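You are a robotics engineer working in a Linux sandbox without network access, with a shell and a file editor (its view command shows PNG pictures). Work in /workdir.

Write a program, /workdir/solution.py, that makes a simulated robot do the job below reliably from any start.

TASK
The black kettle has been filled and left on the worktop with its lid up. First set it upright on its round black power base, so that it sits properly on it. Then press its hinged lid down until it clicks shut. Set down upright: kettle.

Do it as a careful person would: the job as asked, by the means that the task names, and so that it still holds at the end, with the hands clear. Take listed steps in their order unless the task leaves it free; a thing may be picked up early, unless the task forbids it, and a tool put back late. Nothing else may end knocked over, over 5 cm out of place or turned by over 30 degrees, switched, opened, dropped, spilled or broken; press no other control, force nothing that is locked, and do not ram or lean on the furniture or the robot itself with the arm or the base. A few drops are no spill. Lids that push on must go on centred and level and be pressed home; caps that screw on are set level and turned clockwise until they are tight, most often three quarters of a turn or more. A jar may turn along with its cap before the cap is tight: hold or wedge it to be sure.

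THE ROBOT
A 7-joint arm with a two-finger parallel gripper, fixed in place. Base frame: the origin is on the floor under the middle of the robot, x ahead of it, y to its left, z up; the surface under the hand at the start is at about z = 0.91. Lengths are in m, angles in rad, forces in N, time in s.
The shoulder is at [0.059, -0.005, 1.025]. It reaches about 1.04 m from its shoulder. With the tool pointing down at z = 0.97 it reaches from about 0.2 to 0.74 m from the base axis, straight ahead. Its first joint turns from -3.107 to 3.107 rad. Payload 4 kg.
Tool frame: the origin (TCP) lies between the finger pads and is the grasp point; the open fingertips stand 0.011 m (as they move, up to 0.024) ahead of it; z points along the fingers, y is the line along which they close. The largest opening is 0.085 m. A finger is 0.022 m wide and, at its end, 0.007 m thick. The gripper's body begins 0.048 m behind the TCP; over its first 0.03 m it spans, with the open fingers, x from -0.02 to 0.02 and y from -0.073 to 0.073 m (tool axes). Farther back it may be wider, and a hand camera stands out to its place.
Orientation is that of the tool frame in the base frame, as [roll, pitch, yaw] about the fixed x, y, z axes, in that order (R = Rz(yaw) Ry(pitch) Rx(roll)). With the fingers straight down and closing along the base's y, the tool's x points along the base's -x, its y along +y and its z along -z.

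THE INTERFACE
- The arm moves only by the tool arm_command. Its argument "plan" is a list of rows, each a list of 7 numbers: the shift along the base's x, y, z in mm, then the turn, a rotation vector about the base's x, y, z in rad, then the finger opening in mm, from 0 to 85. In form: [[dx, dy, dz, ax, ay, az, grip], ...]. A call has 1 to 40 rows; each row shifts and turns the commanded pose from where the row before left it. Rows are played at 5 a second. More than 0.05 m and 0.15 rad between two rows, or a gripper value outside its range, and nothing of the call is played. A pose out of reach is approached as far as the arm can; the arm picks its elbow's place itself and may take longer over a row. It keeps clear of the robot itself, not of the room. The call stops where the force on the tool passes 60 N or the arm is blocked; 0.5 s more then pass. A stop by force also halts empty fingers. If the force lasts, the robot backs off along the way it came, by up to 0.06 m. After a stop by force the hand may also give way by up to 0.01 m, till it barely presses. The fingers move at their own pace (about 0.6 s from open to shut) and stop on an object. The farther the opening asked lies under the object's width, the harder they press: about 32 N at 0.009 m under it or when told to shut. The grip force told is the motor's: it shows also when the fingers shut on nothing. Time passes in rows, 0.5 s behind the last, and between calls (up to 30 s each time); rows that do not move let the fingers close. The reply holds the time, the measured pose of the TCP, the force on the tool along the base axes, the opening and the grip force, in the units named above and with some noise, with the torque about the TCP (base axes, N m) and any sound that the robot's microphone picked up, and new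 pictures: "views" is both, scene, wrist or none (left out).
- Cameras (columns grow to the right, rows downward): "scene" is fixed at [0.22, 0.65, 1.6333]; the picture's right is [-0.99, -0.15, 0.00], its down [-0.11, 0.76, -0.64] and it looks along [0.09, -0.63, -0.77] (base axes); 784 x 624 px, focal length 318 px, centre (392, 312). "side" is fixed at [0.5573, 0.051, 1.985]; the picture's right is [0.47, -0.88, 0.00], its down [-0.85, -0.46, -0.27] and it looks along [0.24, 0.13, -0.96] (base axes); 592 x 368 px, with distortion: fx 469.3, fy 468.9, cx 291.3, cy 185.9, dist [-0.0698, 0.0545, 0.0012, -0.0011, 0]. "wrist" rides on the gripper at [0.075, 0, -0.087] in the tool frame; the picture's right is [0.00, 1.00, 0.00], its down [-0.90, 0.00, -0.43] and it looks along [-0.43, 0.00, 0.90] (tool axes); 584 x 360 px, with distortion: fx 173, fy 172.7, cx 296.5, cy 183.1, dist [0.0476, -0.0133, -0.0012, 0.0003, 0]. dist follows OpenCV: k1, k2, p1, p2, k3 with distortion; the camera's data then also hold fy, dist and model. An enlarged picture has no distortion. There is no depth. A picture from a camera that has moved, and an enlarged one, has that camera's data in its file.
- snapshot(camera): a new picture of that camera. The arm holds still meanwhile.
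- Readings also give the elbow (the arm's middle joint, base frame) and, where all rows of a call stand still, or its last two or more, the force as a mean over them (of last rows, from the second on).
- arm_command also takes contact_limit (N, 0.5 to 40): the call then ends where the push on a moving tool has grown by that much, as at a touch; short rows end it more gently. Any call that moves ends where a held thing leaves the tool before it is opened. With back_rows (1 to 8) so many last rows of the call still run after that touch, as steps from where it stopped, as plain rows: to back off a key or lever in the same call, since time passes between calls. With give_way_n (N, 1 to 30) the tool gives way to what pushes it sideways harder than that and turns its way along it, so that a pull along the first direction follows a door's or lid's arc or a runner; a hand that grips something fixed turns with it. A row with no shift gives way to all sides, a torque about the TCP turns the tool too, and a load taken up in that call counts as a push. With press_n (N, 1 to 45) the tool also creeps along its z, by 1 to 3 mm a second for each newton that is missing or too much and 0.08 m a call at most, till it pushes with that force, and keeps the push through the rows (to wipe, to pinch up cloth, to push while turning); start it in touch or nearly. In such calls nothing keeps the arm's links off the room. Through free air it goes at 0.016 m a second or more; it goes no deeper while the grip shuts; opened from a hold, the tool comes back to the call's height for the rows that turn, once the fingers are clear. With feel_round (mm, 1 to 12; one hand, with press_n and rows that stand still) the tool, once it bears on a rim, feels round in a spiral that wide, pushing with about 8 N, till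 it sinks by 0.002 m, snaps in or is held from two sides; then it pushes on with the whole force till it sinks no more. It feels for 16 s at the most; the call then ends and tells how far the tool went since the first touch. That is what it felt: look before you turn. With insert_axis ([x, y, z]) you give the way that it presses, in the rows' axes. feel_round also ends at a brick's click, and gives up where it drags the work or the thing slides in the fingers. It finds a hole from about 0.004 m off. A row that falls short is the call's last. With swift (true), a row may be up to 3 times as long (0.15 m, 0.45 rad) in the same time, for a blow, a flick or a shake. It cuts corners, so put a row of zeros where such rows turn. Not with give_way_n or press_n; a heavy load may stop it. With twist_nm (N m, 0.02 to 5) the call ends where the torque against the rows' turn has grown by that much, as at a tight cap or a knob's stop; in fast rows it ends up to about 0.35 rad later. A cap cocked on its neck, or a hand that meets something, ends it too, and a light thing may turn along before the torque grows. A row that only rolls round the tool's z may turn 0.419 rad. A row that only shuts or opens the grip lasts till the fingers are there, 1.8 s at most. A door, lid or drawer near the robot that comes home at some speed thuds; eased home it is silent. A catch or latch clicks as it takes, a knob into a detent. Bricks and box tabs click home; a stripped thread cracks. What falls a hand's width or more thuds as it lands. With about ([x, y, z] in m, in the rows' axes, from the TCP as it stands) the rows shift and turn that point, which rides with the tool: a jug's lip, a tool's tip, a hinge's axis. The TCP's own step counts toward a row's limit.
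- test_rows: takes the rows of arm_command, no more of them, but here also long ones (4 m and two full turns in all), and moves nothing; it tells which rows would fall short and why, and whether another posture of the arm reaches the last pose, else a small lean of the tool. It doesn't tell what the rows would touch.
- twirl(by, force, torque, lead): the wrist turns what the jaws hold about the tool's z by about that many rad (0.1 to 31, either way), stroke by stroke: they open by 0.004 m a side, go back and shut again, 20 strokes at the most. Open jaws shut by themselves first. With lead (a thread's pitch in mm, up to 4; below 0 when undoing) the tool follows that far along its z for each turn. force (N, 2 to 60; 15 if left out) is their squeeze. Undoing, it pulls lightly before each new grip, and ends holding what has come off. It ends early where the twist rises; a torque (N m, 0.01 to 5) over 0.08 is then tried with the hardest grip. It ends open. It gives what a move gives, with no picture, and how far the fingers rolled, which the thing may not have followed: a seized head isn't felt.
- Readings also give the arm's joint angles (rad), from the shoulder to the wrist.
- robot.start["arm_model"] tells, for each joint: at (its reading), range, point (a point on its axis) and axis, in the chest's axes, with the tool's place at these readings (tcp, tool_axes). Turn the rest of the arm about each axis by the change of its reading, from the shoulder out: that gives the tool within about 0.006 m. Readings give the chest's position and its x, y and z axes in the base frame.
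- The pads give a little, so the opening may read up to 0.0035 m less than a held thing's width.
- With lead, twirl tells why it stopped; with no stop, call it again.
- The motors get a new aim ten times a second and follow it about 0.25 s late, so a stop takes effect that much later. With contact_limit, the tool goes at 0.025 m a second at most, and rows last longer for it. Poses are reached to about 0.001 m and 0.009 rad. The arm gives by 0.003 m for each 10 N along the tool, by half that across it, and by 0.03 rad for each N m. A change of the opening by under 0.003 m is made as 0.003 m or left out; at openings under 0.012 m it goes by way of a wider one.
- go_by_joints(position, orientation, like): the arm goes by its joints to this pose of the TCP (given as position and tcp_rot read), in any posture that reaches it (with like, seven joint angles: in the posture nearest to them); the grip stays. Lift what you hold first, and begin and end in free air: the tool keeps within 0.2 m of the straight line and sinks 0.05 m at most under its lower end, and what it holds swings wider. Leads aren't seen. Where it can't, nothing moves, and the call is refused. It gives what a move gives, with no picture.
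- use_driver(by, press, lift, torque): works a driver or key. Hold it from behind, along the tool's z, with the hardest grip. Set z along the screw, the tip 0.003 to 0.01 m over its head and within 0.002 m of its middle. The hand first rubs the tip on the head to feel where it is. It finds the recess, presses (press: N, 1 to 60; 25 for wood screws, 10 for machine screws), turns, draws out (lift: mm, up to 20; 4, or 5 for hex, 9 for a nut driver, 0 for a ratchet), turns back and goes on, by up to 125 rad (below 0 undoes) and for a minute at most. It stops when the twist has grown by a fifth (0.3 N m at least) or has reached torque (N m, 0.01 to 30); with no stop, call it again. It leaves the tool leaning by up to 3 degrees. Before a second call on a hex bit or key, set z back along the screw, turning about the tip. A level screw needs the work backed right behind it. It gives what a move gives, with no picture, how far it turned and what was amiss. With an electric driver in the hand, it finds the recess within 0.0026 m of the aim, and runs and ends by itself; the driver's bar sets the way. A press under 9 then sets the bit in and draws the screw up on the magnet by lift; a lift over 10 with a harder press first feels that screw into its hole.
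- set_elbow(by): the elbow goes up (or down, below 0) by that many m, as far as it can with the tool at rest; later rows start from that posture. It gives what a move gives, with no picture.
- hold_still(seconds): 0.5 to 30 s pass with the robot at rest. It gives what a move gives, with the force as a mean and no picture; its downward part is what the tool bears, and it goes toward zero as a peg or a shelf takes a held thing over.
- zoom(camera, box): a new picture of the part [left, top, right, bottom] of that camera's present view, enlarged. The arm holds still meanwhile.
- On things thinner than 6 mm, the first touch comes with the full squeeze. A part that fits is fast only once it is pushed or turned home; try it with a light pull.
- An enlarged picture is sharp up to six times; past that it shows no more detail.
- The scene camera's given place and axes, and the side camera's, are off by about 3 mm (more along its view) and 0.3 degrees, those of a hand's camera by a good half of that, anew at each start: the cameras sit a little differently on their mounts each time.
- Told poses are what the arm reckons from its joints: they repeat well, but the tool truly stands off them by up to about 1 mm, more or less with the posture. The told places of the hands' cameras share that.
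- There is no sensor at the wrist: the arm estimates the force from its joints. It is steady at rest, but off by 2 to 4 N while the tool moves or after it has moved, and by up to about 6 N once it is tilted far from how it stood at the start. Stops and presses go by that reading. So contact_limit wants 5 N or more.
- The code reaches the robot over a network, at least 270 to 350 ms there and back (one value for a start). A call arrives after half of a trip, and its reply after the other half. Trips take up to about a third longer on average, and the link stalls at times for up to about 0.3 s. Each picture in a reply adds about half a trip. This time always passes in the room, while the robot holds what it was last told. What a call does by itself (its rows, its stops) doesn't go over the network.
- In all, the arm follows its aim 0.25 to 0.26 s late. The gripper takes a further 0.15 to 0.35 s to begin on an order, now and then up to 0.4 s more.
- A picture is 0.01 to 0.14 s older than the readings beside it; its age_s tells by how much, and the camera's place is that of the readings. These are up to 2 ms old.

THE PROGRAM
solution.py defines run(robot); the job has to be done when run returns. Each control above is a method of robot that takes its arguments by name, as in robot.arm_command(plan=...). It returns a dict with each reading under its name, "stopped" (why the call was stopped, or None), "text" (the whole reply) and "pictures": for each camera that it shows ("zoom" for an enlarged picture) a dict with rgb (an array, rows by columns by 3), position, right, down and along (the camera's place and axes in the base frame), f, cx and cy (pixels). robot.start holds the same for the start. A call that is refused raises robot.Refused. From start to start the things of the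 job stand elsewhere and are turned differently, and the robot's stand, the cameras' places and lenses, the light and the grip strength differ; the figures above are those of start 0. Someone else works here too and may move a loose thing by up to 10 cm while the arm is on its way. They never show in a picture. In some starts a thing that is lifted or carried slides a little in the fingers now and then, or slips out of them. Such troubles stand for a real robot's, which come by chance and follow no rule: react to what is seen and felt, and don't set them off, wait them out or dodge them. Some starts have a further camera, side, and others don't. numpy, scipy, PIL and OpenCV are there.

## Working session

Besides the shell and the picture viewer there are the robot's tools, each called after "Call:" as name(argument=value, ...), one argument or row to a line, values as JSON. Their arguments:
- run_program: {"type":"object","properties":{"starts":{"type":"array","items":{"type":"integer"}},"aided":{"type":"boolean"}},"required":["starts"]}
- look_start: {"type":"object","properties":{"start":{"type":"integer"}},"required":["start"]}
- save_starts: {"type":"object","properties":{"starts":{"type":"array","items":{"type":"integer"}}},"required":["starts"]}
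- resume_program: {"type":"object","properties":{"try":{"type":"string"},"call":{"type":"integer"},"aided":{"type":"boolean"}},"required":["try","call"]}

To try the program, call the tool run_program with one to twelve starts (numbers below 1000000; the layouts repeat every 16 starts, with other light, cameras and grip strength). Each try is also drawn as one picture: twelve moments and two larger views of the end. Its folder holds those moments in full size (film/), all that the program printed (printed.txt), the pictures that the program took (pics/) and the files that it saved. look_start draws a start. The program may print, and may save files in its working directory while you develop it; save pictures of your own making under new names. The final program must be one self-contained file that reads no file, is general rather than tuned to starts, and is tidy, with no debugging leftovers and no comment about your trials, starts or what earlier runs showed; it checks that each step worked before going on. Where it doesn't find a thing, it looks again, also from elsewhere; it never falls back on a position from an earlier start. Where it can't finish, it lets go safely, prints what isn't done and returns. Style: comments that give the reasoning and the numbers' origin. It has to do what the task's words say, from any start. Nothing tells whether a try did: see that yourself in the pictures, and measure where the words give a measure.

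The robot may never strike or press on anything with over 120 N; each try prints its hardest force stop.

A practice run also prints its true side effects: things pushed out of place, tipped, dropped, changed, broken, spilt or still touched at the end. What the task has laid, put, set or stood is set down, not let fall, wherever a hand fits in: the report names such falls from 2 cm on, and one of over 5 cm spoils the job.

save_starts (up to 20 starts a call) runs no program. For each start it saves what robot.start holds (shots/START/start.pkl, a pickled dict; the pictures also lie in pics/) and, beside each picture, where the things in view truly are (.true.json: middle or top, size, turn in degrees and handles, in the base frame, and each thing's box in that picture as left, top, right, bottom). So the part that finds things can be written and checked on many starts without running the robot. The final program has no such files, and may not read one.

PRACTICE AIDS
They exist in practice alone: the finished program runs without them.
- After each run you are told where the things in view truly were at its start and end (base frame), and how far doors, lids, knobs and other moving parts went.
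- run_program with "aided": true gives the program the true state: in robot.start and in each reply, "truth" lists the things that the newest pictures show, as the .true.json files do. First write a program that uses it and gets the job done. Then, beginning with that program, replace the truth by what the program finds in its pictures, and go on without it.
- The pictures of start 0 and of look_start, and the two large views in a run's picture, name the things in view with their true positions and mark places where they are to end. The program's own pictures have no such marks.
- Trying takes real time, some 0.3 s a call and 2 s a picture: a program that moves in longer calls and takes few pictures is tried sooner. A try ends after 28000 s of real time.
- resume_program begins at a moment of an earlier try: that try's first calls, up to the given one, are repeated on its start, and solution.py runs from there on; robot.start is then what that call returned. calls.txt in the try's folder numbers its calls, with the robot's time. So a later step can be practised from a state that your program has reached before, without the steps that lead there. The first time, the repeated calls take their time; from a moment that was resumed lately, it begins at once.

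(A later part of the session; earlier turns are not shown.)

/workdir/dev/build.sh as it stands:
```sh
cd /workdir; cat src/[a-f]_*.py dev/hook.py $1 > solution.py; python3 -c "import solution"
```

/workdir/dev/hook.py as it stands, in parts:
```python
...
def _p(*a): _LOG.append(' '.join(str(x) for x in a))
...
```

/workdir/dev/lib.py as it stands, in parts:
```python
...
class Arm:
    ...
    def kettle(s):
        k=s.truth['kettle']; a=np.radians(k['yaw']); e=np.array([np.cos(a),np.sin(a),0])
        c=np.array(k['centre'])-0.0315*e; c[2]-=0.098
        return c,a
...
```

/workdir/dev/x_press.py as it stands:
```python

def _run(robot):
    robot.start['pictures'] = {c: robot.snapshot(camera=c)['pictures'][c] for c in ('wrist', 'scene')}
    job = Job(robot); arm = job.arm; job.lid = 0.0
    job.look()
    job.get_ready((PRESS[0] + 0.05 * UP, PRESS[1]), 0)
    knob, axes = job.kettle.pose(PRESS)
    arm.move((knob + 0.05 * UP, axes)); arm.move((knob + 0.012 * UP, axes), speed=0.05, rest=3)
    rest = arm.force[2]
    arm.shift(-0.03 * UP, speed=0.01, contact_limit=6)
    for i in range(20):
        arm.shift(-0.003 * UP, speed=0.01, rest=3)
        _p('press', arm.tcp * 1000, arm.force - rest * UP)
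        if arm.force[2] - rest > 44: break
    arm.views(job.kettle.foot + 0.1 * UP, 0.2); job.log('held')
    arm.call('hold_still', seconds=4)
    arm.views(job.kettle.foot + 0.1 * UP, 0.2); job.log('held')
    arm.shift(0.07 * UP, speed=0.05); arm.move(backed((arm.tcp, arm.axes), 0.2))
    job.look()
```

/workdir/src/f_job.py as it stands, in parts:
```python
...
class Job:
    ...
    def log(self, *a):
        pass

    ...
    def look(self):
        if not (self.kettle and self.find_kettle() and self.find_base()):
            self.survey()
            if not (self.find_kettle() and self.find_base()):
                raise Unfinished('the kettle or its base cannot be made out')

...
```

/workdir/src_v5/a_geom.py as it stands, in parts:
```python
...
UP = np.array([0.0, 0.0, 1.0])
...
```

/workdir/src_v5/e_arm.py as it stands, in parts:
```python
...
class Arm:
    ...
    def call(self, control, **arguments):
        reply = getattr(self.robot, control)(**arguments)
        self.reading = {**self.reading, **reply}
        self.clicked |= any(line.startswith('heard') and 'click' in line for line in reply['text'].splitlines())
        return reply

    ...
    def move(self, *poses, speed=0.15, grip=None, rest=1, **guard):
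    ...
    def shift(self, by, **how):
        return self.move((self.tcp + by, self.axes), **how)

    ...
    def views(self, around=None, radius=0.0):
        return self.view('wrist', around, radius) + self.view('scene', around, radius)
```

Call:
resume_program(
  try="039_start112",
  call=187,
  aided=true,
)

```text
start 112: the program crashed; ended at 453 s after 24 calls; force stops 0; side effects: none; picture: runs/047_start112/film.png
truly, at the start (base frame, m): kettle middle [0.781, 0.251, 1.008], turned 135.0 degrees; kettle base top [0.841, -0.134, 0.927], turned 0.0 degrees; kettle lid middle [0.765, 0.266, 1.166], turned to 81.9 degrees (shut 0.0, open 82.0); hob power key middle [0.367, -0.063, 0.916], slid to -0.0 (shut 0.0, open 0.002); hob minus key middle [0.339, -0.091, 0.916], slid to -0.0 (shut 0.0, open 0.002); hob plus key middle [0.31, -0.12, 0.916], slid to -0.0 (shut 0.0, open 0.002); pan lid middle [0.438, -0.269, 1.021], turned -135.0 degrees; hob one zone key middle [0.268, -0.162, 0.916], slid to -0.0 (shut 0.0, open 0.002); dryer dial middle [0.371, -0.043, 0.762], turned to 0.0 degrees (shut 0.0, open 300.0); dryer water tank middle [0.671, 0.095, 0.762], slid to 0.0 (shut 0.0, open 0.26); saucepan middle [0.422, -0.322, 0.967], turned -107.0 degrees; hob two zone key middle [0.24, -0.19, 0.916], slid to -0.0 (shut 0.0, open 0.002)
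truly, at the end (base frame, m): kettle middle [0.822, -0.111, 1.028], turned 103.0 degrees; kettle lid middle [0.822, -0.14, 1.129], turned to -0.0 degrees (shut 0.0, open 82.0); kettle plug middle [0.981, -0.254, 1.2], turned -135.0 degrees; pan lid middle [0.643, -0.325, 1.031], turned -135.0 degrees; kettle socket switch middle [1.023, -0.222, 1.2], turned to 16.0 degrees (shut 0.0, open 16.0); kettle cord middle [0.928, -0.171, 1.003]; stew pan middle [0.643, -0.325, 0.964], turned -135.0 degrees; cooker isolator switch middle [1.047, -0.198, 1.195], turned to 16.0 degrees (shut 0.0, open 16.0); kettle base middle [0.839, -0.137, 0.922], turned -1.0 degrees; kettle switch middle [0.915, -0.064, 0.959], turned to 0.0 degrees (shut 0.0, open 14.0); pan lid middle [0.438, -0.269, 1.021], turned -135.0 degrees; toaster lever middle [1.016, 0.038, 1.037], slid to -0.0 (shut 0.0, open 0.076); saucepan middle [0.422, -0.322, 0.967], turned -107.0 degrees; toaster browning dial middle [0.927, 0.084, 0.948], turned to 100.0 degrees (shut 0.0, open 250.0); toaster middle [1.037, 0.016, 1.005], turned -135.0 degrees
truly, parts that move: kettle lid turns from 0 (shut) to 82 (open) degrees: 81.9 at the start, -0 to 81.9 on the way, -0 at the end; hob power key slides from 0 (shut) to 2 (open) mm: -0 at the start, -0 to -0 on the way, -0 at the end; hob minus key slides from 0 (shut) to 2 (open) mm: -0 at the start, -0 to -0 on the way, -0 at the end; hob plus key slides from 0 (shut) to 2 (open) mm: -0 at the start, -0 to -0 on the way, -0 at the end; hob one zone key slides from 0 (shut) to 2 (open) mm: -0 at the start, -0 to -0 on the way, -0 at the end; dryer dial turns from 0 (shut) to 300 (open) degrees: 0 at the start, 0 to 0 on the way, 0 at the end; dryer water tank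 slides from 0 (shut) to 260 (open) mm: 0 at the start, 0 to 0 on the way, 0 at the end; hob two zone key slides from 0 (shut) to 2 (open) mm: -0 at the start, -0 to -0 on the way, -0 at the end
Traceback (most recent call last):
  File "solution.py", line 984, in run
    try: _run(robot)
         ~~~~^^^^^^^
  File "solution.py", line 992, in _run
    job.get_ready((PRESS[0] + 0.05 * UP, PRESS[1]), 0)
    ~~~~~~~~~~~~~^^^^^^^^^^^^^^^^^^^^^^^^^^^^^^^^^^^^^
  File "solution.py", line 693, in get_ready
    return arm.move(ready, grip=opening) and self.still_there()
                                             ~~~~~~~~~~~~~~~~^^
  File "solution.py", line 679, in still_there
    self.log('ready')
    ~~~~~~~~^^^^^^^^^
  File "solution.py", line 975, in _log
    c, R = _true_kettle(); B = np.r_[_T['kettle base']['top'][:2], TOP]
                                     ~~~~~~~~~~~~~~~~~^^^^^^^
KeyError: 'top'
```

```bash
cd /workdir && sed -i "s|B = np.r_\[_T\['kettle base'\]\['top'\]\[:2\], TOP\]|B = np.r_[(_T['kettle base'].get('top') or _T['kettle base']['centre'])[:2], TOP]|" dev/hook.py && sh dev/build.sh dev/x_press.py
```

```text
(no output)
```

Call:
resume_program(
  try="039_start112",
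  call=187,
  aided=true,
)

```text
start 112: the program ran to its end; ended at 530 s after 65 calls; force stops 0; side effects: none; picture: runs/048_start112/film.png
truly, at the start (base frame, m): kettle middle [0.781, 0.251, 1.008], turned 135.0 degrees; kettle base top [0.841, -0.134, 0.927], turned 0.0 degrees; kettle lid middle [0.765, 0.266, 1.166], turned to 81.9 degrees (shut 0.0, open 82.0); hob power key middle [0.367, -0.063, 0.916], slid to -0.0 (shut 0.0, open 0.002); hob minus key middle [0.339, -0.091, 0.916], slid to -0.0 (shut 0.0, open 0.002); hob plus key middle [0.31, -0.12, 0.916], slid to -0.0 (shut 0.0, open 0.002); pan lid middle [0.438, -0.269, 1.021], turned -135.0 degrees; hob one zone key middle [0.268, -0.162, 0.916], slid to -0.0 (shut 0.0, open 0.002); dryer dial middle [0.371, -0.043, 0.762], turned to 0.0 degrees (shut 0.0, open 300.0); dryer water tank middle [0.671, 0.095, 0.762], slid to 0.0 (shut 0.0, open 0.26); saucepan middle [0.422, -0.322, 0.967], turned -107.0 degrees; hob two zone key middle [0.24, -0.19, 0.916], slid to -0.0 (shut 0.0, open 0.002)
truly, at the end (base frame, m): kettle middle [0.823, -0.109, 1.029], turned 102.0 degrees; kettle lid middle [0.822, -0.138, 1.129], turned to -0.0 degrees (shut 0.0, open 82.0); hob power key middle [0.367, -0.063, 0.916], slid to -0.0 (shut 0.0, open 0.002)
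truly, parts that move: kettle lid turns from 0 (shut) to 82 (open) degrees: 81.9 at the start, -0 to 81.9 on the way, -0 at the end; hob power key slides from 0 (shut) to 2 (open) mm: -0 at the start, -0 to -0 on the way, -0 at the end; hob minus key slides from 0 (shut) to 2 (open) mm: -0 at the start, -0 to -0 on the way, -0 at the end; hob plus key slides from 0 (shut) to 2 (open) mm: -0 at the start, -0 to -0 on the way, -0 at the end; hob one zone key slides from 0 (shut) to 2 (open) mm: -0 at the start, -0 to -0 on the way, -0 at the end; dryer dial turns from 0 (shut) to 300 (open) degrees: 0 at the start, 0 to 0 on the way, 0 at the end; dryer water tank slides from 0 (shut) to 260 (open) mm: 0 at the start, 0 to 0 on the way, 0 at the end; hob two zone key slides from 0 (shut) to 2 (open) mm: -0 at the start, -0 to -0 on the way, -0 at the end
```

```bash
cd /workdir && sed -E 's/ +/ /g; s/\[ /[/g; s/ q\[.*//' runs/048*/log.txt | grep -v 'swing' | cut -c1-190
```

```text
413.3 survey K [827 -139 910] y89 ln[0. -0.] s0.23 B s0.60 k-b[-15 -1 0] | F[-1 1 0] g0.0/33
 REFUSED go_by_joints it found no way there; nothing moved [0.26, -0.37, 1.28] [-1.21, -0.33, 0.0, 1.74, -0.26, 0.86, 0.34]
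420.0 survey K [821 -138 933] y98 ln[-1. 0.7] s0.32 B s0.53 k-b[-20 -3 22] | F[-1 2 0] g0.0/32
427.1 find 0.32 0.05 0.49
427.1 kettle K [826 -144 933] y100 ln[1. 1.8] s0.49 B s0.53 k-b[-16 -9 23] | F[0 2 -2] g0.0/33
436.2 base K [834 -139 930] y103 ln[-0.3 3.3] s0.59 B s0.68 k-b[-6 0 20] | F[0 1 0] g0.0/32
451.4 ready K [833 -140 931] y103 ln[0.1 3.5] s0.63 B s0.68 k-b[-7 -1 21] | eK[-2 0 1] ey-0.4 eB[1 -2] T k-b[-4 -3 20] ln[-0.2 3.5] by-1 lid-0 | F[-1 2 0] g0.0/33
 STOP stopped in row 12: the force on the tool changed by as much as was asked; the commanded po
press [810.1 -158.6 1175.2] [0.5 1.8 4.7]
press [810. -158.6 1174.9] [0.6 1.5 7.3]
press [809.8 -158.8 1174.7] [0.9 1.3 9.7]
press [809.8 -159.2 1174.6] [0.5 0.9 11.6]
press [809.8 -159.2 1174.4] [0.8 1. 14.1]
press [810. -159.2 1174.2] [0.8 0.9 16.7]
press [810.1 -159.1 1173.9] [1.1 0.8 18.6]
press [810.2 -159. 1173.7] [1.3 0.5 21.1]
press [809.9 -158.8 1173.7] [0.3 0.6 23.8]
press [810. -158.7 1173.5] [0.4 0.6 26.7]
press [810.1 -158.9 1173.4] [0.5 0.5 29.3]
press [809.9 -159.3 1173.2] [1.9 0.4 32.1]
 STOP stopped in row 5: the arm was blocked; the commanded pose is now the measured one
press [810. -159.6 1173.9] [-3.7 1.1 3.3]
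press [810.2 -159.5 1173.7] [-4.1 1.2 6.7]
press [810.1 -159.4 1173.5] [-2.7 0.2 9.5]
press [809.7 -159. 1173.7] [-0.7 1.4 10.3]
press [810. -159.1 1173.4] [-1.2 1.2 12.9]
press [810. -159.1 1172.9] [-1.1 1.1 15.5]
press [809.6 -159.2 1172.8] [-0.2 -1.4 18.1]
press [810. -159.3 1172.6] [-1.2 -1.5 20.6]
497.8 held K [833 -140 931] y103 ln[0.1 3.5] s0.63 B s0.68 k-b[-7 -1 21] | eK[0 -1 1] ey-0.5 eB[1 -1] T k-b[-6 -1 20] ln[-0.9 2.7] by-2 lid-0 | F[-1 -2 21] g0.0/30
503.7 held K [833 -140 931] y103 ln[0.1 3.5] s0.63 B s0.68 k-b[-7 -1 21] | eK[0 -1 1] ey-0.5 eB[1 -1] T k-b[-6 -1 20] ln[-0.9 2.7] by-2 lid-0 | F[-1 -2 21] g0.0/31
518.2 find 0.31 0.06 0.44
518.2 kettle K [832 -143 928] y99 ln[1.3 1.4] s0.44 B s0.68 k-b[-8 -3 18] | eK[-4 -4 -3] ey-2.9 eB[1 0] T k-b[-3 0 21] ln[0.1 3.7] by-2 lid-0 | F[-3 1 1] g0.0/33
527.4 base K [833 -139 930] y102 ln[-0.3 3.1] s0.56 B s0.67 k-b[-5 3 20] | eK[-3 0 -2] ey-0.6 eB[-1 -2] T k-b[-3 0 21] ln[0.1 3.7] by-2 lid-0 | F[-2 0 2] g0.0/33
```

```bash
cd /workdir && cat > /tmp/e.py <<'EOF'
s=open('dev/x_press.py').read()
a=s.index("    for i in range(20):"); b=s.index("    arm.views(job.kettle.foot")
s=s[:a]+"""    for push in (10, 15, 22, 32, 45):
        arm.move(rest=12, press_n=push, insert_axis=[0, 0, -1])
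        _p('press', push, arm.reading['time'], arm.tcp * 1000, arm.force - rest * UP, arm.reading['text'][-300:].replace('\\n', ' | ')[:0])
"""+s[b:]
s=s.replace("    arm.call('hold_still', seconds=4)\n    arm.views(job.kettle.foot + 0.1 * UP, 0.2); job.log('held')\n","")
s=s.replace("    arm.shift(0.07 * UP, speed=0.05); arm","    arm.shift(0.03 * UP, speed=0.05); _p('up', arm.tcp * 1000, arm.force); arm.shift(0.03 * UP, speed=0.05); _p('up', arm.tcp * 1000, arm.force); arm.shift(0.02 * UP, speed=0.05);_p('up', arm.tcp * 1000, arm.force); arm")
s=s.replace("0.2))\n    job.look()\n","0.2))\n")
open('dev/x_press.py','w').write(s)
EOF
python3 /tmp/e.py; sh dev/build.sh dev/x_press.py
```

```text
(no output)
```

Call:
resume_program(
  try="039_start112",
  call=187,
  aided=true,
)

```text
start 112: the program ran to its end; ended at 476 s after 34 calls; force stops 0; side effects: none; picture: runs/049_start112/film.png
truly, at the start (base frame, m): kettle middle [0.781, 0.251, 1.008], turned 135.0 degrees; kettle base top [0.841, -0.134, 0.927], turned 0.0 degrees; kettle lid middle [0.765, 0.266, 1.166], turned to 81.9 degrees (shut 0.0, open 82.0); hob power key middle [0.367, -0.063, 0.916], slid to -0.0 (shut 0.0, open 0.002); hob minus key middle [0.339, -0.091, 0.916], slid to -0.0 (shut 0.0, open 0.002); hob plus key middle [0.31, -0.12, 0.916], slid to -0.0 (shut 0.0, open 0.002); pan lid middle [0.438, -0.269, 1.021], turned -135.0 degrees; hob one zone key middle [0.268, -0.162, 0.916], slid to -0.0 (shut 0.0, open 0.002); dryer dial middle [0.371, -0.043, 0.762], turned to 0.0 degrees (shut 0.0, open 300.0); dryer water tank middle [0.671, 0.095, 0.762], slid to 0.0 (shut 0.0, open 0.26); saucepan middle [0.422, -0.322, 0.967], turned -107.0 degrees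; hob two zone key middle [0.24, -0.19, 0.916], slid to -0.0 (shut 0.0, open 0.002)
truly, at the end (base frame, m): kettle middle [0.822, -0.11, 1.029], turned 103.0 degrees; kettle lid middle [0.822, -0.139, 1.129], turned to -0.0 degrees (shut 0.0, open 82.0); pan lid middle [0.643, -0.325, 1.031], turned -135.0 degrees; pan lid middle [0.438, -0.269, 1.021], turned -135.0 degrees; stew pan middle [0.643, -0.325, 0.964], turned -135.0 degrees; saucepan middle [0.422, -0.322, 0.967], turned -107.0 degrees; kettle plug middle [0.981, -0.254, 1.2], turned -135.0 degrees; kettle cord middle [0.928, -0.171, 1.003]; kettle base middle [0.839, -0.138, 0.922], turned -2.0 degrees; kettle socket switch middle [1.023, -0.222, 1.2], turned to 16.0 degrees (shut 0.0, open 16.0); cooker isolator switch middle [1.047, -0.198, 1.195], turned to 16.0 degrees (shut 0.0, open 16.0); hob power key middle [0.367, -0.063, 0.916], slid to -0.0 (shut 0.0, open 0.002); kettle switch middle [0.915, -0.064, 0.959], turned to 0.0 degrees (shut 0.0, open 14.0); hob minus key middle [0.339, -0.091, 0.916], slid to -0.0 (shut 0.0, open 0.002); pan lid middle [0.442, -0.555, 1.051], turned -135.0 degrees
truly, parts that move: kettle lid turns from 0 (shut) to 82 (open) degrees: 81.9 at the start, -0 to 81.9 on the way, -0 at the end; hob power key slides from 0 (shut) to 2 (open) mm: -0 at the start, -0 to -0 on the way, -0 at the end; hob minus key slides from 0 (shut) to 2 (open) mm: -0 at the start, -0 to -0 on the way, -0 at the end; hob plus key slides from 0 (shut) to 2 (open) mm: -0 at the start, -0 to -0 on the way, -0 at the end; hob one zone key slides from 0 (shut) to 2 (open) mm: -0 at the start, -0 to -0 on the way, -0 at the end; dryer dial turns from 0 (shut) to 300 (open) degrees: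 0 at the start, 0 to 0 on the way, 0 at the end; dryer water tank slides from 0 (shut) to 260 (open) mm: 0 at the start, 0 to 0 on the way, 0 at the end; hob two zone key slides from 0 (shut) to 2 (open) mm: -0 at the start, -0 to -0 on the way, -0 at the end
```

```bash
cd /workdir && sed -E 's/ +/ /g; s/\[ /[/g; s/ q\[.*//' runs/049*/log.txt | grep -v 'swing' | cut -c1-190 | tail -14
```

```text
418.1 kettle K [819 -133 933] y96 ln[-0.6 -0.1] s0.33 B s0.55 k-b[-23 5 23] | F[-3 4 -1] g0.0/32
427.2 base K [829 -135 931] y100 ln[-2. 1.7] s0.45 B s0.68 k-b[-10 4 21] | F[-2 1 -1] g0.0/33
442.0 ready K [832 -139 931] y103 ln[-0.4 3.3] s0.62 B s0.68 k-b[-6 1 21] | eK[-3 1 1] ey-0.7 eB[0 -3] T k-b[-4 -3 20] ln[-0.2 3.5] by-1 lid-0 | F[-3 1 0] g0.0/33
 STOP stopped in row 13: the force on the tool changed by as much as was asked; the commanded po
press 10 453.7 [810.9 -159.3 1175. ] [-0.3 1. 9.5] 
press 15 457.0 [810.8 -159.8 1174.6] [0.9 0.7 14.5] 
press 22 460.3 [810.6 -159.5 1174.2] [2.6 -0.5 22.2] 
press 32 463.6 [810.7 -159.2 1173.4] [0.4 0.2 33.9] 
 STOP stopped in row 12: the arm was blocked; the commanded pose is now the measured one
press 45 467.4 [810.8 -160.1 1173.6] [-1.2 2.6 3.6] 
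467.4 held K [832 -139 931] y103 ln[-0.4 3.3] s0.62 B s0.68 k-b[-6 1 21] | eK[-3 1 0] ey-0.7 eB[0 -2] T k-b[-4 -2 21] ln[-0.6 3. ] by-2 lid-0 | F[-1 3 4] g0.0/30
up [811.7 -159.5 1201.8] [0.1 1.6 -1.6]
up [812. -159.2 1231.7] [-1.6 1.5 -0.8]
up [812. -159.1 1252.1] [-2. 1.8 -2.2]
```

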